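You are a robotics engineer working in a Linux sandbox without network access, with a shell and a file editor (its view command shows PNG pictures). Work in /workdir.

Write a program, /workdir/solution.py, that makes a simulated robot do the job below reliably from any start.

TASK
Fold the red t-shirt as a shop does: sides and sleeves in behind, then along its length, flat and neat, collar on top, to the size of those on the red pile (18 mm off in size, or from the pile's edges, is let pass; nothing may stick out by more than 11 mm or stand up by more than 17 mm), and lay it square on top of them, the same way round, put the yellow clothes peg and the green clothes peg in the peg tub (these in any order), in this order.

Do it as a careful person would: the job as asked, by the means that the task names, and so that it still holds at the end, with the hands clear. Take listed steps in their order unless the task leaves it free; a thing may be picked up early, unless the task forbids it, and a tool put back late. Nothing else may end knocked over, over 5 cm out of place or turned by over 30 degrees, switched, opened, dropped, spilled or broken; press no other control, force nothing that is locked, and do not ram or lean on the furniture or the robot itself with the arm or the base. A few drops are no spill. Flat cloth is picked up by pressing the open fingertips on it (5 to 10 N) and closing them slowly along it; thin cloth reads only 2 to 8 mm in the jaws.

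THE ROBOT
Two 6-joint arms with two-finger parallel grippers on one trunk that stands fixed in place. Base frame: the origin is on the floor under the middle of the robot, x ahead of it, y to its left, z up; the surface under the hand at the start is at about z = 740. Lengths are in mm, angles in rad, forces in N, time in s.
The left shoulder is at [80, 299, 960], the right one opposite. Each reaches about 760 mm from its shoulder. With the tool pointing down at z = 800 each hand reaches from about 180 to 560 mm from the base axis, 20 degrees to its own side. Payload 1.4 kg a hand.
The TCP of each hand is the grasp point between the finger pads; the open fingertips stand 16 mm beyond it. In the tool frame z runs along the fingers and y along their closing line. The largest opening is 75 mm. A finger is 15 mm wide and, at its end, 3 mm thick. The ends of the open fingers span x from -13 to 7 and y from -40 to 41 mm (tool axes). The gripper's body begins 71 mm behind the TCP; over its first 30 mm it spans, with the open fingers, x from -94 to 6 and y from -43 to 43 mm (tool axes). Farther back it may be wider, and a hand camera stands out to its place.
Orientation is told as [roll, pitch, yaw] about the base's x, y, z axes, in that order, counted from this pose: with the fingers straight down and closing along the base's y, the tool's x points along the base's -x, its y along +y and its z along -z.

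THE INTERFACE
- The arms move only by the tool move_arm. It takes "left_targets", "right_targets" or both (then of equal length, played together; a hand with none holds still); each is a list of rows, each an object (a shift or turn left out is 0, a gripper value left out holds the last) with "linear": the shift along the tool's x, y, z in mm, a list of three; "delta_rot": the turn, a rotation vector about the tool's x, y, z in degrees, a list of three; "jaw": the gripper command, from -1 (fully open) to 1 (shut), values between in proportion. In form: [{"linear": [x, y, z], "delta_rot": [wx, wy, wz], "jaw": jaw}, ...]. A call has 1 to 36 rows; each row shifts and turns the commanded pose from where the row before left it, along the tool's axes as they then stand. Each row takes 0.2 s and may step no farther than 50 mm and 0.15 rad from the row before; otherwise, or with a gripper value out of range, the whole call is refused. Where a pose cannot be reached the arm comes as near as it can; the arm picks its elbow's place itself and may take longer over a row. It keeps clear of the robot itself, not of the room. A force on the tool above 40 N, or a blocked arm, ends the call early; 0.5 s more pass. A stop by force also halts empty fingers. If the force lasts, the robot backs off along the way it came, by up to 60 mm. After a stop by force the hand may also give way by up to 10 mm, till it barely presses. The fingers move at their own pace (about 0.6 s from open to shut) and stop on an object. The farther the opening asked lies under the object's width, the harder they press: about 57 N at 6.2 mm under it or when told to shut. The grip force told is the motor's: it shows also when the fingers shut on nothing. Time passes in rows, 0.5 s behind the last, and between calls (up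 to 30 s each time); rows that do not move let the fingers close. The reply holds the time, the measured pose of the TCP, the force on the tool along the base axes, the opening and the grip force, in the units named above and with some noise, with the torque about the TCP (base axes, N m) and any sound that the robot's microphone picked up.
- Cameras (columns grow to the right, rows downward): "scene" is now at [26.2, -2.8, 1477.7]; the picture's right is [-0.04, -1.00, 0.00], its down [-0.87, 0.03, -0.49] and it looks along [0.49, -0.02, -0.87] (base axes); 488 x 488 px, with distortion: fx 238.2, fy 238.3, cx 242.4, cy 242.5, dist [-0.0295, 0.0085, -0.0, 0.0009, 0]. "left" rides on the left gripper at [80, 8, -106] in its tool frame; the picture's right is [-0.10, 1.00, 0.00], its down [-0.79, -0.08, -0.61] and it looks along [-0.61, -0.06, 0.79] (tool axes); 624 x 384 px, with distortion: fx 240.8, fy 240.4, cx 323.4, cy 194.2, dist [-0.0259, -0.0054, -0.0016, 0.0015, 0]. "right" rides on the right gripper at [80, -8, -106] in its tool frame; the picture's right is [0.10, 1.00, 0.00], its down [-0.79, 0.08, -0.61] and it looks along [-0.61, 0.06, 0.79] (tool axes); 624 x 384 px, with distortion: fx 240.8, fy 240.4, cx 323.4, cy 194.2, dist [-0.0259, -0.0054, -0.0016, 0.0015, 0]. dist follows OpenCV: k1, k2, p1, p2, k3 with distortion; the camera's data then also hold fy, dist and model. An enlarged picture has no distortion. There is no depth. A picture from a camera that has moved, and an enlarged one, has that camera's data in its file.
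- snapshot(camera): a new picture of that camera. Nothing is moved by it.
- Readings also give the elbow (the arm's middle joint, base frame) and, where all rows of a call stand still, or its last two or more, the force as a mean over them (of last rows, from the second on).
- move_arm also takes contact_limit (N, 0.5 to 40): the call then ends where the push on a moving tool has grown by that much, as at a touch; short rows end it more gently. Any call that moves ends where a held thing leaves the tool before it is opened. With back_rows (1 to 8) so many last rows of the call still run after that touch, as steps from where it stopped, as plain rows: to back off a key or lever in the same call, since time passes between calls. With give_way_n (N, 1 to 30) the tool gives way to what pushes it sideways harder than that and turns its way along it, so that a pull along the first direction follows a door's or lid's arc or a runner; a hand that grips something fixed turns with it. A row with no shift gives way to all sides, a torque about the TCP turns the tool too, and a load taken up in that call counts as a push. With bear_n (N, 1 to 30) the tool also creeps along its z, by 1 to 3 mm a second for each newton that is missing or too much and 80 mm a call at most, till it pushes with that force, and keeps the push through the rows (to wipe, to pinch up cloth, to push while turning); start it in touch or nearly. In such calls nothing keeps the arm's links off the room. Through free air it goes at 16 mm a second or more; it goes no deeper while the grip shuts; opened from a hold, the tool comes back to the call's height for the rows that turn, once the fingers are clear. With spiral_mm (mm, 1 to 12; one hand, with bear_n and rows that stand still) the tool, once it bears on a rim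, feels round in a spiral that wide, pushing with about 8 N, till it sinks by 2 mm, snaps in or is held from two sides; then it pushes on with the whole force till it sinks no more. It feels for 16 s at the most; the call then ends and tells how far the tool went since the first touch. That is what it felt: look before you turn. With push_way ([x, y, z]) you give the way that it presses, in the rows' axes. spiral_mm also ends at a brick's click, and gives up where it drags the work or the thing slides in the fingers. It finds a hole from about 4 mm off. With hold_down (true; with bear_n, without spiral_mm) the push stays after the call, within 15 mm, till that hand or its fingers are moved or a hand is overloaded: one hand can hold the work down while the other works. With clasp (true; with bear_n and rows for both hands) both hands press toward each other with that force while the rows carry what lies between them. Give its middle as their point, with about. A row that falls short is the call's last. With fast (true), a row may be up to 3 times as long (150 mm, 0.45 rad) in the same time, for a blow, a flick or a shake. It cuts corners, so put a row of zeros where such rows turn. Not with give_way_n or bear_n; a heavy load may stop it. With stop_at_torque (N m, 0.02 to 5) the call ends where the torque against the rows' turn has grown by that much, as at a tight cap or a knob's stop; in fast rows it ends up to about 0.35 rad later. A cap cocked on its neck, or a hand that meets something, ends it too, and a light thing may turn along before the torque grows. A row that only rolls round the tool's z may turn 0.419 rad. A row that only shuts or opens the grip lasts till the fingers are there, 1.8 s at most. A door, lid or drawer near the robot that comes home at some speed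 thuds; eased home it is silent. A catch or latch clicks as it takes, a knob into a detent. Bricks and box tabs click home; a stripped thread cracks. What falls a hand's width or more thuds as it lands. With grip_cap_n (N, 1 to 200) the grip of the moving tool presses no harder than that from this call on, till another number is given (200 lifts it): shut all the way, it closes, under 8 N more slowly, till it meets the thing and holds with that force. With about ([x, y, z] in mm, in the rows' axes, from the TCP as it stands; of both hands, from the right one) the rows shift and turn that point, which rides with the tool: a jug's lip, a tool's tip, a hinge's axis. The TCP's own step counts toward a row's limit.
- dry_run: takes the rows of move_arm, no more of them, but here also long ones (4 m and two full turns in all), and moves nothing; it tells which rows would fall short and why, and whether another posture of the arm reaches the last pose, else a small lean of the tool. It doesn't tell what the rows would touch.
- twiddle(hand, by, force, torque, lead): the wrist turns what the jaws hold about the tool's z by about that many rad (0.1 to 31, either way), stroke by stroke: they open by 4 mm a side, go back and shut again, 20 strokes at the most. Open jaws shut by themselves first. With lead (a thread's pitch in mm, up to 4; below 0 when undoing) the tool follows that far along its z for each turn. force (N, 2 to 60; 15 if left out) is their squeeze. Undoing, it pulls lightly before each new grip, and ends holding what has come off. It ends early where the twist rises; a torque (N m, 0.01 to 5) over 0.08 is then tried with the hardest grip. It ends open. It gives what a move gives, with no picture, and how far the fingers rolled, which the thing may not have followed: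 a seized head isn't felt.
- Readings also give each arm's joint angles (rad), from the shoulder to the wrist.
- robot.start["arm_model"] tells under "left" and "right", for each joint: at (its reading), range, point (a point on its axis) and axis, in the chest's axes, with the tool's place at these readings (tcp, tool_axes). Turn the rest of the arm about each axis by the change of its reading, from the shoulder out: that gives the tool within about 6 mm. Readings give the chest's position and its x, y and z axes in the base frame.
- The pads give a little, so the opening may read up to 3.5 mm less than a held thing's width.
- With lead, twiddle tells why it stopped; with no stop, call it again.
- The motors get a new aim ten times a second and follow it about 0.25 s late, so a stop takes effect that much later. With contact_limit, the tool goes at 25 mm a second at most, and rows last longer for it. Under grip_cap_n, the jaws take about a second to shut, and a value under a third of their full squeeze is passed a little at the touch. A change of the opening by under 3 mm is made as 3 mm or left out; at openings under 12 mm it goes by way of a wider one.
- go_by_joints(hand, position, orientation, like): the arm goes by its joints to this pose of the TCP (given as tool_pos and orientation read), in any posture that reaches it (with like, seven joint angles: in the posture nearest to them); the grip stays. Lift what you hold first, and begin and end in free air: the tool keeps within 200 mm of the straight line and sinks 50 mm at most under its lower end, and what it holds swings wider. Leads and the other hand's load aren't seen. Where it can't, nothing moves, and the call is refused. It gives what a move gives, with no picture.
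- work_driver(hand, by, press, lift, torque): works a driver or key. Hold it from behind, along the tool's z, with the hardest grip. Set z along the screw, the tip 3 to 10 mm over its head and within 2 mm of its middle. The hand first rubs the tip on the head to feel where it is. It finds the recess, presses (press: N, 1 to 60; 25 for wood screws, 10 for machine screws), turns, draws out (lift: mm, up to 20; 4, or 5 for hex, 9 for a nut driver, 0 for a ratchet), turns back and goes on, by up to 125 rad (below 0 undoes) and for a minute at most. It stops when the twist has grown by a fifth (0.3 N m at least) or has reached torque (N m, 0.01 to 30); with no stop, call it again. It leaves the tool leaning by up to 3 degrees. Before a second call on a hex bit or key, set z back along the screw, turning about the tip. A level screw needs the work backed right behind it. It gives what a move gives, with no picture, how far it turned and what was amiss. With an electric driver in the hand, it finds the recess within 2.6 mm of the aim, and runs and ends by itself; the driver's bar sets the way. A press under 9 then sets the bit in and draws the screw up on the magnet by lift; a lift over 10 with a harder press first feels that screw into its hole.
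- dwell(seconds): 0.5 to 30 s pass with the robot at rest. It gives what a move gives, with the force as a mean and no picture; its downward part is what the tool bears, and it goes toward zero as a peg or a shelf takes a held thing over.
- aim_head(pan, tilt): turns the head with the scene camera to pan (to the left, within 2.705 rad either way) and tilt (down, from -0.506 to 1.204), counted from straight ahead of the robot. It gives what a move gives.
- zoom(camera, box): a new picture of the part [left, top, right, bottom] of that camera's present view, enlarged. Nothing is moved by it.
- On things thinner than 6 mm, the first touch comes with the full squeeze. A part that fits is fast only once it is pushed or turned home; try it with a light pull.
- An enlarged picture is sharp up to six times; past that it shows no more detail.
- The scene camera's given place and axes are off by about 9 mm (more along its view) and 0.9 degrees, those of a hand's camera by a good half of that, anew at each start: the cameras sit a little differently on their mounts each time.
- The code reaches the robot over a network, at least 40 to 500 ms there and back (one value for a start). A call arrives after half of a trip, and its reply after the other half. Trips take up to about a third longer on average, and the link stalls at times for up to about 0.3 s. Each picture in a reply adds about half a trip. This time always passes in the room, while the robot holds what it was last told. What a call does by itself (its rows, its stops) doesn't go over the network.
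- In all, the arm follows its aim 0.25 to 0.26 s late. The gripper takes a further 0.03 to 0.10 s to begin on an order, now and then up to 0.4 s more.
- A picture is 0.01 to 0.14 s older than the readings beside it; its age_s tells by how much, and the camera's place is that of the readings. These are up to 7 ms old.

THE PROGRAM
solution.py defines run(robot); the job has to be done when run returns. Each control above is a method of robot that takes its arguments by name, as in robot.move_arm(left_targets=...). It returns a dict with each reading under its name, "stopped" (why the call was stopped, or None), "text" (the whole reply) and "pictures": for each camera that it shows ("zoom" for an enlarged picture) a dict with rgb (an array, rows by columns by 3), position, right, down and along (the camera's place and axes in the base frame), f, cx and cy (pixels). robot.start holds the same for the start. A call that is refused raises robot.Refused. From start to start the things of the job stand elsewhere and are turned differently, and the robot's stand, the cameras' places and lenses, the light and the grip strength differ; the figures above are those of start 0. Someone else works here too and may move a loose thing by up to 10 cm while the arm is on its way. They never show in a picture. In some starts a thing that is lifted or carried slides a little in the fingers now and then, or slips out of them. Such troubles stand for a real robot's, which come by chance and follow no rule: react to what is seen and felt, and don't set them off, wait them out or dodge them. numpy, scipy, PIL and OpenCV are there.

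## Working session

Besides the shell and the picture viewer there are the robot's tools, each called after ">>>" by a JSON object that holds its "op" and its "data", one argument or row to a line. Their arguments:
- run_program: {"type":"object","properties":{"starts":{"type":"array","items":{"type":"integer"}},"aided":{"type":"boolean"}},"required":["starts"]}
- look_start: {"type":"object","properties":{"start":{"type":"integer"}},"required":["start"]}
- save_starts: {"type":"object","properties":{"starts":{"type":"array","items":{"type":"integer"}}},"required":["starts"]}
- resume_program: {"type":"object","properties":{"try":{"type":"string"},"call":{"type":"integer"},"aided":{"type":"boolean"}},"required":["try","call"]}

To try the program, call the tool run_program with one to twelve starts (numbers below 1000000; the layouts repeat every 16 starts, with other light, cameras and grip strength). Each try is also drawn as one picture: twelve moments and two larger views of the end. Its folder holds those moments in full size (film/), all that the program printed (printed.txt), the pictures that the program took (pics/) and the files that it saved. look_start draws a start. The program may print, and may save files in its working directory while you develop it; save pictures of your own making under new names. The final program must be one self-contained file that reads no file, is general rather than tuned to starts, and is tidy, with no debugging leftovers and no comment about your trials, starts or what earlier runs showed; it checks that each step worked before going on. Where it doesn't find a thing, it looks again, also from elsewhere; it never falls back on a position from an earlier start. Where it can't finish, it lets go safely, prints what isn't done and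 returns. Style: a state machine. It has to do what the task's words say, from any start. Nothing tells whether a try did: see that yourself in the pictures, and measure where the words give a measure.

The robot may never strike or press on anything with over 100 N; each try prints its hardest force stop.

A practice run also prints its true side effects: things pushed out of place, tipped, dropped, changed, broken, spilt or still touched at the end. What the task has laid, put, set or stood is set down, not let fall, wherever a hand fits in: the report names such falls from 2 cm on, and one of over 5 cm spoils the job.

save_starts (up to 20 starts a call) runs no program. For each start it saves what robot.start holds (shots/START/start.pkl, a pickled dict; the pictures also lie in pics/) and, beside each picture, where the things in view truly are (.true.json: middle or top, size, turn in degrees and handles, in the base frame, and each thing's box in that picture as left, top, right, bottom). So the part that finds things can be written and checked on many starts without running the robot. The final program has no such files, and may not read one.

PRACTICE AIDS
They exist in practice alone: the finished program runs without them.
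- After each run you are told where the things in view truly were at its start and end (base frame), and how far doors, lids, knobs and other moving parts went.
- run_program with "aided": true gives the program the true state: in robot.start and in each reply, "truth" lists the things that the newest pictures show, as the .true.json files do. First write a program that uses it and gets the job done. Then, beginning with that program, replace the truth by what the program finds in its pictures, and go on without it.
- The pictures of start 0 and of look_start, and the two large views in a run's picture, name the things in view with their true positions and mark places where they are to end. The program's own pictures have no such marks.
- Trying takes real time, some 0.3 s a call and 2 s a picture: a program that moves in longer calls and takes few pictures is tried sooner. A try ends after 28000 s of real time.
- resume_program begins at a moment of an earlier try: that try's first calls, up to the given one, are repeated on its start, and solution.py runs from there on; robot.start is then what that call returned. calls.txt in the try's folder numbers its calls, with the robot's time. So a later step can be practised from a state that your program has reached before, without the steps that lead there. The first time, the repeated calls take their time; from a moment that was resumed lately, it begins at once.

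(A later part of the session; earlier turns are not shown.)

```bash
cd /workdir && cat dev/p1_core.py
```

```text
"""Folds the red t-shirt, lays it on the pile, then puts the two clothes pegs in the tub."""
from itertools import islice, product

import cv2
import numpy as np
from scipy.optimize import least_squares
from scipy.spatial import cKDTree
from scipy.spatial.transform import Rotation

# Lengths are in mm, angles in rad, forces in N.
TABLE = 740.0
CLOTH = TABLE + 2.5
SIDES, SIGNS = ("left", "right"), (1, -1)
UP = np.array([0.0, 0.0, 1.0])


class Trouble(Exception):
    """A step did not work."""


class Barred(Trouble):
    """A move was not begun, since an arm could not have made it."""


# ---------------------------------------------------------------- geometry

def unit(v):
    v = np.asarray(v, float)
    return v / np.linalg.norm(v)


def heading(angle):
    return np.array([np.cos(angle), np.sin(angle)])


def bearing(v):
    return float(np.arctan2(v[1], v[0]))


def wrap(angle):
    return (angle + np.pi) % (2 * np.pi) - np.pi


def at(xy, z):
    return np.array([xy[0], xy[1], z], float)


def skew(a):
    return np.array([[0, -a[2], a[1]], [a[2], 0, -a[0]], [-a[1], a[0], 0]], float)


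def turn(vector):
    return cv2.Rodrigues(np.asarray(vector, float))[0]


def turn_vector(matrix):
    return Rotation.from_matrix(matrix).as_rotvec()


def dot(a, b):
    return (a * b).sum(axis=-1)


def cross(a, b):
    return a[..., [1, 2, 0]] * b[..., [2, 0, 1]] - a[..., [2, 0, 1]] * b[..., [1, 2, 0]]


def attitude(yaw, pitch=0.0, lean=0.0):
    """Tool axes: the hand camera faces `yaw`; the fingers are tipped that way by `pitch`, and to its left by `lean`."""
    return turn([0, 0, yaw]) @ turn([lean, 0, 0]) @ turn([0, -pitch, 0]) @ np.diag([-1.0, 1.0, -1.0])


def blend(a, b, t):
    """The pose at fraction t of the way from pose a to pose b."""
    return a[0] + t * (b[0] - a[0]), a[1] @ turn(t * turn_vector(a[1].T @ b[1]))


def stride(a, b):
    return np.linalg.norm(b[0] - a[0]), np.linalg.norm(turn_vector(a[1].T @ b[1]))


class Frame:
    """A place and a direction on the table; u runs along the direction and v to its left."""

    def __init__(self, origin, angle):
        self.origin, self.angle = np.array(origin[:2], float), float(angle)
        self.axes = np.array([heading(angle), heading(angle + np.pi / 2)])

    def world(self, uv):
        return np.asarray(uv, float) @ self.axes + self.origin

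    def local(self, xy):
        return (np.asarray(xy, float)[..., :2] - self.origin) @ self.axes.T


# ---------------------------------------------------------------- arms

JOINTS = [0, 1, 3, 4, 5, 6]
FRICTION = np.radians([0.4, 0.3, 0.92, 0.95, 0.78, 0.74])
SHOULDER_FRICTION = np.radians([0, 0.12, 0, 0, 0, 0])
STIFFNESS = np.array([80.0, 80.0, 80.0, 10.0, 10.0, 10.0])
FLEX = np.array([0.06, 0.15, 0.55])
TIP = np.array([0.0, 0.0, 16.0])
OPEN = 75.0
PLATE = np.array([169.0, 841.0])
HAND_PARTS = np.array([[80, 0, -106, 23], [6, 62, -75, 8], [6, -62, -75, 8], [-94, 62, -75, 8], [-94, -62, -75, 8]])
HAND_BULK = np.array([[-44, 0, -150, 43], [-44, 0, -120, 24], [0, 0, -110, 14], [40, 0, -108, 14], [80, 0, -106, 16],
                      [-16, 0, -45, 15], [-5, 0, 0, 15]] + [[x, y, -85, 15] for x in (-75, -44, -13) for y in (-42, 0, 42)])
SHOULDER_OUT, UPPER_ARM, FOREARM, FOREARM_BENT, WRIST, HAND, HAND_BENT = 20.0, 264.0, 252.3, 0.2404, 74.0, 182.4, 44.0


class Arm:
    """One arm: its joints as read and as commanded, and how its true pose differs from the readings."""

    def __init__(self, side, start):
        model = start["arm_model"][side]
        chest = np.array(start["chest position"])
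        self.side = side
        self.zero = np.array(model["at"])[JOINTS]
        self.points = np.array(model["point"])[JOINTS] + chest
        self.axes = np.array([unit(model["axis"][j]) for j in JOINTS])
        self.skews = [(skew(a), skew(a) @ skew(a)) for a in self.axes]
        self.limits = np.array(model["range"])[JOINTS] + [0.07, -0.07]
        self.limits[2, 0] = FOREARM_BENT + 0.3
        self.tcp = np.array(model["tcp"]) + chest
        self.tool = Rotation.from_matrix(np.array(model["tool_axes"]).T).as_matrix()
        self.base = self.points[0, :2]
        self.offset, self.flex = np.zeros(6), FLEX.copy()
        picture = start["pictures"][side]
        self.eye = self.tool.T @ (picture["position"] - self.tcp)
        self.eye_axes = self.tool.T @ camera_axes(picture)
        self.read(start)
        self.rest()

    def read(self, reply):
        self.joints = np.array(reply[self.side + "_joint angles"])[JOINTS]
        self.width = reply[self.side + "_width"]
        self.force = np.array(reply[self.side + "_wrist_force"])

    def rest(self):
        """Takes the arm's present readings for what it was last told."""
        self.aim, self.command = self.joints, self.chain(self.joints)[:2]

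    def chain(self, q):
        """TCP, tool axes, joint points and joint axes of the rigid arm."""
        spin, shift = np.eye(3), np.zeros(3)
        points, axes = np.empty((6, 3)), np.empty((6, 3))
        for j, angle in enumerate(q - self.zero):
            points[j], axes[j] = spin @ self.points[j] + shift, spin @ self.axes[j]
            spin = spin @ (np.eye(3) + np.sin(angle) * self.skews[j][0] + (1 - np.cos(angle)) * self.skews[j][1])
            shift = points[j] - spin @ self.points[j]
        return spin @ self.tcp + shift, spin @ self.tool, points, axes

    def unchain(self, point, tools):
        """Elbow-up joint angles of the rigid arm that put the fingertips at a point, for each of some attitudes."""
        x, z, sign = tools[..., 0], tools[..., 2], self.axes[0, 2]
        wrist = point - HAND_BENT * x - HAND * z - at(self.base, self.points[1, 2])
        facing = np.arctan2(wrist[:, 1], wrist[:, 0])
        out = np.c_[np.cos(facing), np.sin(facing), np.zeros(len(x))]
        tilt = np.arctan2(dot(z, out), -z[:, 2])
        level = -np.cos(tilt)[:, None] * out - np.sin(tilt)[:, None] * UP
        far, high = dot(wrist, out) - SHOULDER_OUT - WRIST * np.sin(tilt), wrist[:, 2] + WRIST * np.cos(tilt)
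        elbow = np.arccos(np.clip((far ** 2 + high ** 2 - UPPER_ARM ** 2 - FOREARM ** 2)
                                  / (2 * UPPER_ARM * FOREARM), -1, 1))
        shoulder = np.arctan2(far, high) - np.arctan2(FOREARM * np.sin(elbow), UPPER_ARM + FOREARM * np.cos(elbow))
        return np.c_[sign * facing, shoulder, elbow + FOREARM_BENT, np.pi - tilt - shoulder - elbow - FOREARM_BENT,
                     np.pi / 2 - sign * np.arcsin(dot(z, cross(UP, out))),
                     sign * np.arctan2(dot(x, cross(z, level)), dot(x, level))]

    def weight(self, q):
        """Torque of the arm's own weight about the shoulder, elbow and wrist, in N m."""
        tcp, tool, points, axes = self.chain(q)
        centres = np.array([(points[1] + points[2]) / 2, (points[2] + points[3]) / 2, points[3], points[4],
                            tcp + tool @ [-35, 0, -100]])
        masses = np.array([1.2, 1.0, 0.45, 0.4, 0.8]) * 9.81e-3
        return np.array([masses[j - 1:] @ cross(centres[j - 1:] - points[j], -UP) @ axes[j] for j in (1, 2, 3)])

    def bend(self, q):
        """True joint angles less the read ones."""
        return self.offset + np.radians(np.r_[0, self.flex * self.weight(q), 0, 0])

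    def friction(self, q):
        """How far a turning joint trails its command."""
        return FRICTION + SHOULDER_FRICTION * abs(self.weight(q)[0])

    def give(self, q, force):
        """How far the soft joints must be commanded beyond q for the fingertips to press with a force."""
        tcp, tool, points, axes = self.chain(q)
        return cross(axes, tcp + tool @ TIP - points) @ force / 1000 / STIFFNESS

    def clears_plate(self, q):
        """Whether the hand's camera and body, commanded to q, stay off the robot's base plate."""
        tcp, tool = self.chain(q)[:2]
        gaps = (tcp + HAND_PARTS[:, :3] @ tool.T)[:, [0, 2]] - PLATE
        return bool((gaps.max(axis=1) > HAND_PARTS[:, 3]).all())

    def bulk(self, q):
        """Balls (centre and radius) that fill the arm and its hand."""
        tcp, tool, points, _ = self.chain(q)
        links = np.vstack([np.linspace(points[j], points[j + 1], count) for j, count in ((1, 9), (2, 9), (3, 3))])
        return np.vstack([np.c_[links, np.full(len(links), 46)], np.c_[tcp + HAND_BULK[:, :3] @ tool.T, HAND_BULK[:, 3]]])

    def pose(self, q=None):
        """True pose of the point between the fingertips, at the present joint readings unless others are given."""
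        q = self.joints if q is None else q
        tcp, tool = self.chain(q + self.bend(q))[:2]
        return tcp + tool @ TIP, tool

    def goal(self):
        return self.pose(self.aim)

    def outward(self, point):
        return bearing(point[:2] - self.base)

    def solve(self, pose, yield_by=0.0):
        """Joint readings that bring the fingertips to a pose, or None.

        The hand tips outward or inward as far as reaching the point needs, by yield_by at most.
        """
        point, tool = pose
        axis = at(heading(self.outward(point) - np.pi / 2), 0)
        tips = np.outer(np.arange(0, yield_by + 0.01, 0.015), [1, -1]).ravel()[1:]
        angles = self.unchain(point, Rotation.from_rotvec(tips[:, None] * axis).as_matrix() @ tool)
        chosen = angles[0]
        for _ in range(2):
            readings = angles - self.bend(chosen)
            good = ((readings > self.limits[:, 0]) & (readings < self.limits[:, 1])).all(axis=1)
            good &= angles[:, 2] > self.limits[2, 0]
            if not good.any():
                return None
            chosen = readings[np.argmax(good)]
        return chosen

    def reach(self, pose, yield_by=0.0):
        q = self.solve(pose, yield_by)
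        if q is None:
            raise Barred(f"the {self.side} hand cannot reach {np.round(pose[0])}")
        return q


def clearance(balls, others):
    return float((np.linalg.norm(balls[:, None, :3] - others[:, :3], axis=2) - balls[:, 3:] - others[:, 3]).min())


class Body:
    """Moves the arms along true poses, making up for the joints' friction."""

    def __init__(self, robot):
        self.robot = robot
        self.arms = {side: Arm(side, robot.start) for side in SIDES}

    def take(self, reply):
        for arm in self.arms.values():
            arm.read(reply)
        return reply

    def wait(self, seconds):
        return self.take(self.robot.dwell(seconds=seconds))

    def allows(self, goals):
        """Whether the hands can be at poses together without meeting each other or the robot."""
        targets = {}
        for side, goal in goals.items():
            arm = self.arms[side]
            q = arm.solve(goal)
            if q is None:
                return False
            targets[side + "_targets"] = [step_row(arm.command, arm.chain(q)[:2])]
        return "fall short" not in self.robot.dry_run(**targets)["text"]

    def send(self, tracks, widths=None, **options):
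        """Commands joint tracks of equal length as rows, with an opening for each row if given."""
        poses = {s: [self.arms[s].command] + [self.arms[s].chain(q)[:2] for q in tracks[s]] for s in tracks}
        rows, reached = {s: [] for s in tracks}, {s: [] for s in tracks}
        for i in range(len(next(iter(tracks.values())))):
            strides = [stride(poses[s][i], poses[s][i + 1]) for s in tracks]
            parts = int(max(max(length / 49, angle / 0.147) for length, angle in strides)) + 1
            for s in tracks:
                before = poses[s][i]
                for k in range(1, parts + 1):
                    after = blend(poses[s][i], poses[s][i + 1], k / parts)
                    row = step_row(before, after)
                    if widths and s in widths:
                        row["jaw"] = jaw(widths[s][i])
                    rows[s].append(row)
                    reached[s].append(after)
                    before = after
        total = len(next(iter(rows.values())))
        for first in range(0, total, 36):
            targets = {s + "_targets": rows[s][first:first + 36] for s in tracks}
            verdict = self.robot.dry_run(**targets)["text"]
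            if "fall short" in verdict:
                if not first:
                    raise Barred(verdict)
                for s in tracks:
                    self.arms[s].aim = self.arms[s].joints
                raise Trouble(verdict)
            reply = self.take(self.robot.move_arm(**targets, **options))
            for s in tracks:
                self.arms[s].command = reached[s][min(first + 36, total) - 1]
            if reply["stopped"] or "out of reach" in reply["text"]:
                for s in tracks:
                    self.arms[s].rest()
                raise Trouble(reply["stopped"] or "a hand could not go all the way")
        return reply

    def run(self, tracks, widths=None, settle=True, **options):
        """Runs joint tracks, each joint commanded ahead by its friction for as long as it turns."""
        commands = {}
        for side, track in tracks.items():
            arm = self.arms[side]
            steps = np.diff([arm.joints] + list(track), axis=0)
            commands[side] = [q + arm.friction(q) * np.clip(step / 0.003, -1, 1) for q, step in zip(track, steps)]
            commands[side] += [commands[side][-1], track[-1]] if settle else [track[-1]]
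        reply = self.send(commands, {s: list(w) + [w[-1]] * 2 for s, w in (widths or {}).items()}, **options)
        for side, track in tracks.items():
            self.arms[side].aim = track[-1]
        return reply

    def follow(self, paths, widths=None, yield_by=1.8, **options):
        """Takes the fingertips through poses, one a row. Where a pose is out of reach, the attitude gives."""
        tracks = {s: [self.arms[s].reach(pose, yield_by) for pose in paths[s]] for s in paths}
        return self.run(tracks, widths, **options)

    def glide(self, goals, step=25.0, widths=None, **options):
        """Straight lines to poses."""
        starts = {side: self.arms[side].goal() for side in goals}
        strides = [stride(starts[side], goals[side]) for side in goals]
        count = int(max(max(length / step, angle / 0.09) for length, angle in strides)) + 1
        paths = {s: [blend(starts[s], goals[s], (i + 1) / count) for i in range(count)] for s in goals}
        return self.follow(paths, {s: [w] * count for s, w in (widths or {}).items()}, **options)

    def travel(self, goals, widths=None, **options):
        """Goes through free air by the joints, arching where the hand would dip on the way."""
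        ends, count = {}, 1
        for side, goal in goals.items():
            arm = self.arms[side]
            ends[side] = arm.reach(goal, 1.0)
            length, angle = stride(arm.goal(), goal)
            count = max(count, int(max(length / 38, angle / 0.11, np.abs(ends[side] - arm.aim).max() / 0.12)) + 1)
        tracks = {}
        for side, goal in goals.items():
            arm, tracks[side] = self.arms[side], []
            floor = min(arm.goal()[0][2], goal[0][2])
< truncated lines 345-407 >
...ixels[..., 0], pixels[..., 1], cv2.INTER_LINEAR)


def channels(rgb, blur=0.7):
    return cv2.split(cv2.GaussianBlur(rgb.astype(np.float32), (0, 0), blur))


def is_red(rgb):
    r, g, b = channels(rgb)
    return (g < 0.62 * r) & (b < 0.62 * r) & (b > 0.45 * g) & (r > 45)


def red_edges(rgb):
    """Pixels, to a fraction, where red meets something lighter."""
    r, g, _ = channels(rgb)
    level = g - 0.65 * r
    dark = cv2.dilate((r < 70).astype(np.uint8), np.ones((3, 3))) > 0
    found = []
    for down, right in ((1, 0), (0, 1)):
        a, b = level[:level.shape[0] - down, :level.shape[1] - right], level[down:, right:]
        rows, cols = np.nonzero((a * b < 0) & (np.abs(a - b) > 5) & ~dark[:a.shape[0], :a.shape[1]])
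        t = a[rows, cols] / (a[rows, cols] - b[rows, cols])
        found.append(np.c_[cols + t * right, rows + t * down])
    return np.vstack(found)


# ---------------------------------------------------------------- the shirt's pattern and calibration on it

# u runs from the hem to the collar, v from the middle to one side.
HALF_SHIRT = np.array([[0, 182], [295, 182], [281, 220], [379, 281], [388, 274.5], [429, 206], [457, 152],
                       [487, 73], [499, 57], [488, 35]], float)
SHIRT = np.vstack([HALF_SHIRT, [[483.5, 0]], HALF_SHIRT[::-1] * [1, -1]])
PRINT = np.array([[291, -42.5], [291, 42.5], [377, 42.5], [377, -42.5]])
FINGER_ENDS = np.array([[3.2, -38.6, 16.0], [3.2, 38.6, 16.0]])


class Outline:
    """Closed lines on the table, as close points with their normals."""

    def __init__(self, polygons, keep=None):
        points, normals = [], []
        for polygon in polygons:
            for a, b in zip(polygon, np.roll(polygon, -1, axis=0)):
                count = int(np.linalg.norm(b - a) / 1.5) + 1
                points.append(a + (b - a) * (np.arange(count)[:, None] + 0.5) / count)
                normals.append(np.tile(unit(b - a)[::-1] * [1, -1], (count, 1)))
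        self.points, self.normals = np.vstack(points), np.vstack(normals)
        if keep:
            kept = keep(*self.points.T)
            self.points, self.normals = self.points[kept], self.normals[kept]
        self.tree = cKDTree(self.points)


def register(view, outline, pivot, spread, scales, start=None):
    """The shift and the turn about a pivot that make a camera see the cloth's edges on an outline.

    Returns them (mm, degrees), the number of edge pixels that fit, and the information matrix.
    """
    pixels = red_edges(view.rgb)
    x = np.zeros(6) if start is None else np.array(start, float)
    if len(pixels) < 30:
        return x, 0, np.zeros((6, 6))
    sights = view.sights(pixels) @ view.axes.T
    prior = np.diag(np.repeat(spread, 3) ** -2.0)
    for scale in scales:
        spin = turn(np.radians(x[3:]))
        place, rays = pivot + spin @ (view.place - pivot) + x[:3], sights @ spin.T
        rays = rays[rays[:, 2] < -0.15]
        spots = place + rays * ((CLOTH - place[2]) / rays[:, 2])[:, None]
        gap, nearest = outline.tree.query(spots[:, :2])
        normals = outline.normals[nearest]
        planes = np.c_[normals, -(normals * rays[:, :2]).sum(axis=1) / rays[:, 2]]
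        per_mm = view.focus[0] * rays[:, 2] / (CLOTH - place[2]) / np.linalg.norm(planes, axis=1)
        errors = ((spots[:, :2] - outline.points[nearest]) * normals).sum(axis=1) * per_mm
        slopes = np.c_[planes, np.radians(cross(spots - pivot - x[:3], planes))] * per_mm[:, None]
        weights = (gap * per_mm < 5 * scale) / (scale ** 2 + errors ** 2) / 12
        information = (slopes.T * weights) @ slopes
        x = x - np.linalg.solve(information + prior, (slopes.T * weights) @ errors + prior @ x)
    return x, int((gap * per_mm < 1.5).sum()), information


COARSE = [25, 20, 16, 12, 10, 8, 6, 5, 4, 3, 2, 2, 1.5, 1, 1, 0.8, 0.8]


def finger_pixels(pictures, expected):
    """Where the two open fingertips show in a hand camera: the tops of what stays dark in all its pictures."""
    light = np.percentile([p["rgb"].max(axis=2) for p in pictures], 75, axis=0).astype(np.float32)
    found = []
    for u, v in np.round(expected).astype(int):
        patch = cv2.resize(light[v - 30:v + 45, u - 30:u + 30], None, fx=4, fy=4, interpolation=cv2.INTER_LINEAR)
        dark = patch < (np.percentile(patch, 4) + np.median(patch[:60])) / 2
        count, labels, stats, _ = cv2.connectedComponentsWithStats(dark.astype(np.uint8))
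        if count < 2:
            return expected
        rows, cols = np.nonzero(labels == 1 + np.argmax(stats[1:, cv2.CC_STAT_AREA]))
        top = rows < rows.min() + 8
        found.append([u - 30 + (cols[top].mean() - 1.5) / 4, v - 30 + (rows.min() - 2) / 4])
    return np.array(found)


class Eyes:
    """The cameras, and the calibration that puts them and the two arms in one frame."""

    def __init__(self, body):
        self.body, self.robot = body, body.robot
        self.shift, self.spin = np.zeros(3), np.eye(3)
        self.whole = None

    def scene_view(self, picture):
        axes = camera_axes(picture)
        return View(picture, picture["position"] + axes @ self.shift, axes @ self.spin)

    def aim(self, pan, tilt):
        self.body.take(self.robot.aim_head(pan=pan, tilt=tilt))
        return self.scene()

    def scene(self):
        self.whole = self.scene_view(self.robot.snapshot(camera="scene")["pictures"]["scene"])
        return self.whole

    def close_up(self, points, margin=30.0):
        """An enlarged scene picture of the part of the table that holds some points."""
        corners = [at(p + np.array(d) * margin, z) for p in np.asarray(points, float)[:, :2]
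                   for d in ((1, 1), (1, -1), (-1, 1), (-1, -1)) for z in (TABLE, TABLE + 50)]
        pixels = self.whole.project(corners)
        size = np.array(self.whole.rgb.shape[1::-1]) - 1
        half = min(max(np.ptp(pixels, axis=0).max() / 2, 42), size.min() / 2)
        middle = np.clip((pixels.min(axis=0) + pixels.max(axis=0)) / 2, half, size - half)
        box = [int(v) for v in np.r_[middle - half, middle + half]]
        return self.scene_view(self.robot.zoom(camera="scene", box=box)["pictures"]["zoom"])

    def hand_picture(self, side):
        return self.robot.snapshot(camera=side)["pictures"][side]

    def hand_view(self, side, picture=None, joints=None):
        arm = self.body.arms[side]
        tip, tool = arm.pose(joints)
        picture = self.hand_picture(side) if picture is None else picture
        return View(picture, tip + tool @ (arm.eye - TIP), tool @ arm.eye_axes)

    def fit_scene(self, view, shirt):
        """Corrects the scene camera so that it sees the flat shirt at a given place."""
        outline = Outline([shirt.world(SHIRT), shirt.world(PRINT)])
        x, fitting, _ = register(view, outline, view.place, (10.0, 1.0), COARSE)
        given = view.axes @ self.spin.T
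        self.shift = self.shift + given.T @ x[:3]
        view.place, view.axes = view.place + x[:3], turn(np.radians(x[3:])) @ view.axes
        self.spin = given.T @ view.axes
        return fitting

    def fit_mount(self, side, pictures):
        """Places a hand camera by where it sees its own open fingertips."""
        arm = self.body.arms[side]
        view = View(pictures[0], arm.eye, arm.eye_axes)
        rays = view.sights(finger_pixels(pictures, view.project(FINGER_ENDS))) @ arm.eye_axes.T
        depths = np.linalg.lstsq(np.c_[-rays[0], rays[1]], FINGER_ENDS[1] - FINGER_ENDS[0], rcond=None)[0]
        eye = FINGER_ENDS.mean(axis=0) - (rays * depths[:, None]).mean(axis=0)
        if np.linalg.norm(eye - arm.eye) < 32:
            arm.eye = eye

    def fit_arms(self, shots, shirt):
        """Fits the joints' errors and the shirt's place to hand pictures of the flat shirt.

        shots holds (side, joint readings, picture). Returns the shirt's place and each picture's misfit in mm.
        """
        arms, seen = self.body.arms, shirt
        mounts = {side: (arm.eye.copy(), arm.eye_axes.copy()) for side, arm in arms.items()}
        spread = np.r_[[1.0, 1.5, 1.5, 2.5, 2.5, 2.5], [0.06, 0.2, 0.5], [0.6] * 3]
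        spread = np.r_[spread, spread, 15.0, 15.0, 1.0]
        x, scatter = np.zeros(27), np.diag([1.8] * 3 + [0.3] * 3) ** 2
        for wide in (True, False, False):
            outline, equations = Outline([shirt.world(SHIRT), shirt.world(PRINT)]), []
            for side, joints, picture in shots:
                arm, view = arms[side], self.hand_view(side, picture, joints)
                tip, tool = arm.pose(joints)
                starts = [np.zeros(6)] + ([np.r_[0, 0, 0, 4 * d] for d in np.vstack([np.eye(3), -np.eye(3)])] * wide)
                fits = [register(view, outline, tip, (15.0, 4.0), COARSE[0 if wide else 4:], s) for s in starts]
                change, fitting, information = max(fits, key=lambda fit: fit[1])
                _, _, points, axes = arm.chain(joints + arm.bend(joints))
                by_joint = np.c_[np.radians(cross(axes, tip - points)), axes].T
                slopes, first = np.zeros((6, 27)), 12 * SIDES.index(side)
                slopes[:, first:first + 12] = np.c_[by_joint, by_joint[:, 1:4] * arm.weight(joints),
                                                    np.vstack([np.zeros((3, 3)), tool])]
                slopes[:2, 24:26] = -np.eye(2)
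                slopes[:, 26] = -np.r_[np.radians(cross(UP, tip - at(shirt.origin, 0))), UP]
                noise = np.linalg.inv(information + 1e-4 * np.eye(6)) + scatter * (1 if fitting > 150 else 100)
                equations.append((np.linalg.inv(np.linalg.cholesky(noise)), slopes, change + slopes @ x))
            trust = np.ones(len(equations))
            for _ in range(8):
                rows = np.vstack([t * w @ s for t, (w, s, _) in zip(trust, equations)] + [np.diag(1 / spread)])
                sides = np.concatenate([t * w @ c for t, (w, _, c) in zip(trust, equations)] + [np.zeros(27)])
                x = np.linalg.lstsq(rows, sides, rcond=None)[0]
                trust = np.array([(1 + np.sum((w @ (s @ x - c)) ** 2) / 12) ** -0.5 for w, s, c in equations])
            for side, values in zip(SIDES, x[:24].reshape(2, 12)):
                arm, spin = arms[side], turn(np.radians(values[9:]))
                arm.offset, arm.flex = np.radians(values[:6]), FLEX + values[6:9]
                arm.eye, arm.eye_axes = TIP + spin @ (mounts[side][0] - TIP), spin @ mounts[side][1]
            shirt = Frame(seen.origin + x[24:26], seen.angle + np.radians(x[26]))
        return shirt, np.array([np.linalg.norm((s @ x - c)[:3]) for _, s, c in equations])


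def survey_poses(arm, shirt, corner, far_corner, count):
    """Varied poses over a part of the table from which the hand's camera sees much of the shirt's outline."""
    chance = np.random.default_rng(7)
    marks = Outline([shirt.world(SHIRT), shirt.world(PRINT)]).points[::12]
    marks = np.c_[marks, np.full(len(marks), CLOTH)]
    poses = []
    for k in range(count):
        share = np.array([k * 0.618 % 1, (k + 0.5) / count])
        point = at(corner + share * np.subtract(far_corner, corner), TABLE + (280 if k % 4 == 2 else 100))
        options = []
        for _ in range(6):
            yaw = arm.outward(point) + chance.uniform(-1.3, 1.3)
            q = arm.solve((point, attitude(yaw, *chance.uniform(-0.2, 0.2, 2))), 0.75)
            if q is not None:
                tool = arm.pose(q)[1]
                local = (marks - point - tool @ (arm.eye - TIP)) @ tool @ arm.eye_axes
                flat = local[:, :2] / np.maximum(local[:, 2:], 1)
                seen = flat[(np.abs(flat[:, 0]) < 1.2) & (flat[:, 1] > -0.72) & (flat[:, 1] < -0.05)]
                if len(seen) > 8:
                    options.append((np.linalg.det(np.cov(seen.T)) * len(seen), (point, tool)))
        if options:
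            poses.append(max(options, key=lambda option: option[0])[1])
    return sorted(poses, key=lambda pose: bearing(-pose[1][:2, 0]))


def fit_pattern(view, outline, guess, reach=80, turns=0.6):
    """The frame, near a guess, in which the cloth's edges lie on a part of its outline; and the share of that seen."""
    cell, centre = 3.0, outline.points.mean(axis=0)
    half = int(np.linalg.norm(outline.points - centre, axis=1).max() / cell) + 6
    span = np.arange(-half - int(reach / cell), half + int(reach / cell) + 1) * cell
    plan = view.plan(Frame(guess.world(centre), 0), span, span, CLOTH)
    red = is_red(plan)
    signs = (red * 1.0 - (~red & (plan[..., 0] > 90))).astype(np.float32)
    best = (-np.inf, guess)
    for angle in guess.angle + np.arange(-turns, turns + 0.01, 0.04):
        weights = np.zeros((2 * half + 1,) * 2, np.float32)
        for gap in (-12, -8, -4, 4, 8, 12):
            cells = np.round(Frame((0, 0), angle).world(outline.points - centre + gap * outline.normals) / cell)
            weights[tuple(cells.astype(int).T + half)] = np.sign(gap)
        _, score, _, (col, row) = cv2.minMaxLoc(cv2.matchTemplate(signs, weights, cv2.TM_CCORR))
        middle = guess.world(centre) + span[[row + half, col + half]]
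        best = max(best, (score / np.abs(weights).sum(), Frame(middle - Frame((0, 0), angle).world(centre), angle)),
                   key=lambda fit: fit[0])
    frame, edges = best[1], view.onto(red_edges(view.rgb), CLOTH)
    if len(edges) < 30:
        return frame, 0.0
    tree, marks, normals = cKDTree(edges), outline.points[::3], outline.normals[::3]
    for scale in (4, 3, 3, 2, 2, 2):
        gap, nearest = tree.query(frame.world(marks))
        errors = dot(frame.local(edges[nearest]) - marks, normals)
        slopes = np.c_[normals, marks[:, 0] * normals[:, 1] - marks[:, 1] * normals[:, 0]]
        weighted = slopes.T / ((1.5 * scale) ** 2 + gap ** 2) * (gap < 5 * scale)
        change = np.linalg.solve(weighted @ slopes + 1e-6 * np.eye(3), weighted @ errors)
        frame = Frame(frame.world(change[:2]), frame.angle + change[2])
    return frame, float(np.mean(gap < 5))


def find_flat_shirt(view):
    """The place of the spread shirt (origin in the middle of the hem, u toward the collar), or None."""
    cell, reach = 6.0, 60
    xs, ys = np.arange(-100, 1100, cell), np.arange(-1000, 700, cell)
    red = is_red(view.plan(Frame((0, 0), 0), xs, ys, CLOTH)).astype(np.float32)
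    best = (0.0, None)
    for angle in np.radians(np.arange(-180, 180, 4)):
        shape = np.zeros((2 * reach + 1,) * 2, np.float32)
        corners = Frame((0, 0), angle).world(SHIRT - [250, 0]) / cell + reach
        cv2.fillPoly(shape, [np.round(corners[:, ::-1]).astype(np.int32)], 1.0)
        weights = 1.5 * shape - 0.5 * cv2.dilate(shape, np.ones((9, 9)))
        _, score, _, (col, row) = cv2.minMaxLoc(cv2.matchTemplate(red, weights, cv2.TM_CCORR))
        middle = np.array([xs[row + reach], ys[col + reach]])
        best = max(best, (score / shape.sum(), Frame(middle - 250 * heading(angle), angle)), key=lambda b: b[0])
    return best[1] if best[0] > 0.7 else None
```

```bash
cd /workdir && cat dev/p2_cloth.py dev/devlog.py
```

```text
# ---------------------------------------------------------------- seeing the cloth

def rectangle(length, width):
    return np.array([[1, 1], [1, -1], [-1, -1], [-1, 1]]) * [length / 2, width / 2]


def cloth_outline(view, z, pile):
    """Points round the largest red patch on the level z, leaving out the pile's corners' hull."""
    cell, origin = 1.5, np.array([120.0, -900.0])
    red = is_red(view.plan(Frame(origin, 0), np.arange(0, 750, cell), np.arange(0, 1300, cell), z)).astype(np.uint8)
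    if pile is not None:
        hull = (view.onto(view.project(pile), z) - origin) / cell
        cv2.fillConvexPoly(red, cv2.convexHull(np.round(hull[:, ::-1]).astype(np.int32)), 0)
    red = cv2.morphologyEx(red, cv2.MORPH_OPEN, np.ones((3, 3)))
    contours = cv2.findContours(cv2.morphologyEx(red, cv2.MORPH_CLOSE, np.ones((3, 3))), cv2.RETR_EXTERNAL,
                                cv2.CHAIN_APPROX_NONE)[0]
    if not contours:
        raise Trouble("the shirt is not in view")
    return max(contours, key=cv2.contourArea)[:, 0, ::-1] * cell + origin


def border(points, start, end, sign):
    """The straight line v = offset + slope * u along one side of an outline, between two values of u."""
    us = np.arange(start, end, 6.0)
    near = np.abs(points[:, 0] - us[:, None]) < 3
    seen = near.any(axis=1)
    if seen.sum() < 5:
        raise Trouble("an edge of the shirt is not in view")
    us, vs = us[seen], sign * np.where(near, sign * points[:, 1], -np.inf).max(axis=1)[seen]
    weights = np.ones(len(us))
    for _ in range(10):
        slope, offset = np.polyfit(us, vs, 1, w=weights)
        weights = (1 + ((vs - offset - slope * us) / 3) ** 2) ** -0.5
    return offset, slope


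def furthest(points, direction):
    return points[np.argmax(points @ direction)]


# ---------------------------------------------------------------- handling the cloth

PINCH_FORCE = 7.0


def pinch_poses(arm, spots, yaw, pitch=0.0, lean=0.0, z=CLOTH, skew=0.6):
    """Poses for a pinch that the arm's reach and the base plate allow, those nearest to a wanted one first.

    spots holds places on the table, the better ones first; each pose comes with the index of its place.
    """
    choices = np.array(list(product(range(len(spots)), np.arange(-skew, skew + 0.01, 0.1), np.arange(-0.5, 0.88, 0.05))))
    for index, turned, tipped in choices[np.argsort(np.sum(((choices - [0, 0, pitch]) / [3, 0.3, 0.35]) ** 2, axis=1))]:
        point, tool = at(spots[int(index)], z + 7 * abs(np.sin(tipped))), attitude(yaw + turned, tipped, lean)
        q = arm.solve((point + 35 * UP, tool))
        q = q if q is None else arm.solve((point + at(6 * heading(arm.outward(point)), 0), tool))
        if q is not None:
            push = arm.give(q, -1.15 * PINCH_FORCE * UP)
            if arm.clears_plate(q + push + arm.friction(q) * np.clip(push / 0.003, -1, 1)):
                yield int(index), (point, tool)


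def pinch_pose(arm, xy, yaw, pitch=0.0, lean=0.0, z=CLOTH, skew=0.6):
    for _, pose in pinch_poses(arm, [xy], yaw, pitch, lean, z, skew):
        return pose
    raise Trouble(f"the {arm.side} hand cannot reach {np.round(xy)}")


def facing(tool):
    """The yaw and the pitch of an attitude."""
    return bearing(tool[:, 1]) - np.pi / 2, float(np.arctan2(-tool[2, 0], -tool[2, 2]))


def pinch_pair(body, spots, yaw, lean, z, pitch=0.3, skew=0.3):
    """Mirrored poses for a pinch with both hands that keep the arms apart; yaw holds each hand's own."""
    options = {}
    for (side, arm), sign in zip(body.arms.items(), SIGNS):
        options[side] = []
        for _, pose in islice(pinch_poses(arm, [spots[side]], yaw[side], pitch, -sign * lean, z, skew), 60):
            q, (turned, tipped) = arm.reach(pose, 0.2), facing(pose[1])
            cost = (wrap(turned - yaw[side]) / 0.3) ** 2 + ((tipped - pitch) / 0.45) ** 2
            options[side].append((cost, arm.bulk(q + arm.give(q, -PINCH_FORCE * UP)), pose))
    pairs = [(a[0] + b[0] + max(0, 40 - clearance(a[1], b[1])), a[2], b[2])
             for a, b in product(options["left"], options["right"])]
    if not pairs:
        raise Trouble("the hands cannot both reach the shirt")
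    return dict(zip(SIDES, min(pairs, key=lambda pair: pair[0])[1:]))


def pinch(body, poses, opening, sweep=0.0, force=PINCH_FORCE):
    """Presses the open fingertips on the cloth, closes them along it and lifts a little.

    A leaning hand keeps its lower finger on the table, and shifts toward the other by sweep while they close.
    """
    def shifted(pose, width, height):
        point, tool = pose
        way = at(unit(tool[:2, 1]), 0) * np.sign(tool[2, 1])
        return point + (height + width / 2 * abs(tool[2, 1])) * UP + (1 - width / opening) * sweep * way, tool

    body.travel({s: shifted(pose, opening, 35) for s, pose in poses.items()}, dict.fromkeys(poses, opening))
    for s, (p, t) in poses.items(): log('pinch', s, p, np.degrees(facing(t)))  # DEV
    heights = [24, 14, 7, 2] + [0] * 11
    forces = force * np.r_[0, 0, 0, 0, 0.3, 0.6, np.linspace(0.85, 1.15, 9)]
    widths = np.r_[[opening] * 6, np.linspace(opening, 0, 7), 0, 0]
    tracks = {}
    for side, pose in poses.items():
        arm = body.arms[side]
        angles = [arm.reach(shifted(pose, width, height), 0.3) for height, width in zip(heights, widths)]
        tracks[side] = [q + arm.give(q, -push * UP) for q, push in zip(angles, forces)]
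    body.run(tracks, dict.fromkeys(poses, widths), settle=False)
    for s in poses: log('closed', s, body.arms[s].pose()[0] - shifted(poses[s], 0, 0)[0], body.arms[s].width, body.arms[s].force)  # DEV
    body.follow({s: [shifted(pose, 0, height) for height in (0, 8, 16)] for s, pose in poses.items()})
    if any(body.arms[s].width < 1 for s in poses):
        raise Trouble("a pinch took no cloth")


def let_go(body, sides, opening=22.0):
    """Opens the fingers and draws them back along themselves."""
    body.grip({s: [opening] for s in sides})
    paths = {}
    for side in sides:
        point, tool = body.arms[side].goal()
        paths[side] = [(point - tool[:, 2] * back + rise * UP, tool)
                       for back, rise in ((10, 0), (22, 2), (30, 15), (30, 45), (30, 75))]
    body.follow(paths)


def fractions(count):
    return np.arange(1, count + 1) / count


# ================================================================ DEV
import pickle, time
np.set_printoptions(precision=1, suppress=True, linewidth=200)
LOGF = open('log.txt', 'a')
def log(*a):
    print(*a, file=LOGF, flush=True)
class Spy:
    def __init__(self, robot):
        self._r = robot; self.start = robot.start; self.Refused = robot.Refused; self.n = 0; self.t = robot.start.get('time_s', 0); self.seen = {}; self.piles = []; self.note(robot.start.get('truth'))
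    def note(self, truth):
        for t in truth or []:
            self.seen[t['name']] = t
            if 'folded' in t['name']: self.piles.append(t)
    def __getattr__(self, name):
        f = getattr(self._r, name)
        def g(**k):
            r = f(**k); self.n += 1
            if name == 'dry_run' and 'every row' in r['text']: return r
            rows = max([len(v) for kk, v in k.items() if kk.endswith('targets')] + [0])
            opts = {kk: v for kk, v in k.items() if not kk.endswith('targets')}
            t = r.get('time_s', self.t); self.t = t
            self.note(r.get('truth'))
            extra = [l for l in r['text'].split('\n') if not l.startswith(('left_', 'right_', 'left joints', 'right joints', 'chest', 'head', 'time_s', 'truth'))]
            st = ''
            if 'left_width' in r and name in ('move_arm', 'dwell', 'go_by_joints'):
                st = ' '.join(f"{s[0]}:w{r[s+'_width']} F{r[s+'_wrist_force']}" for s in SIDES if s + '_targets' in k or name != 'move_arm')
            log(f"  #{self.n} t={t} {name} {rows or ''} {opts or ''} {st} {r['stopped'] or ''} {' | '.join(extra)[:300] if name not in ('snapshot','zoom') else ''}")
            self.last = r
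            return r
        return g
def save_pic(name, rgb):
    cv2.imwrite(name + '.jpg', rgb[:, :, ::-1], [cv2.IMWRITE_JPEG_QUALITY, 93])
def layout_of(robot):
    H = [(197,-104),(188,-188),(248,-257),(234,-245),(234,-295),(264,-282),(184,-245),(200,-200),(234,-95),(194,-100),(184,-245),(234,-245),(284,-195),(234,-245),(192,-98),(256,-90)]
    T = {t['name']: t for t in robot.start['truth']}
    C = np.array(T['red t-shirt']['own_corners'])[:2, :2].mean(0)
    c = [i for i, h in enumerate(H) if np.linalg.norm(C - h) < 3]
    if len(c) > 1:
        g = T['green clothes peg']['centre'][0]
        c = [{342: 3, 269: 11, 379: 13, 281: 6, 301: 10}[min((342, 269, 379, 281, 301), key=lambda v: abs(v - g))]]
    return c[0]
```

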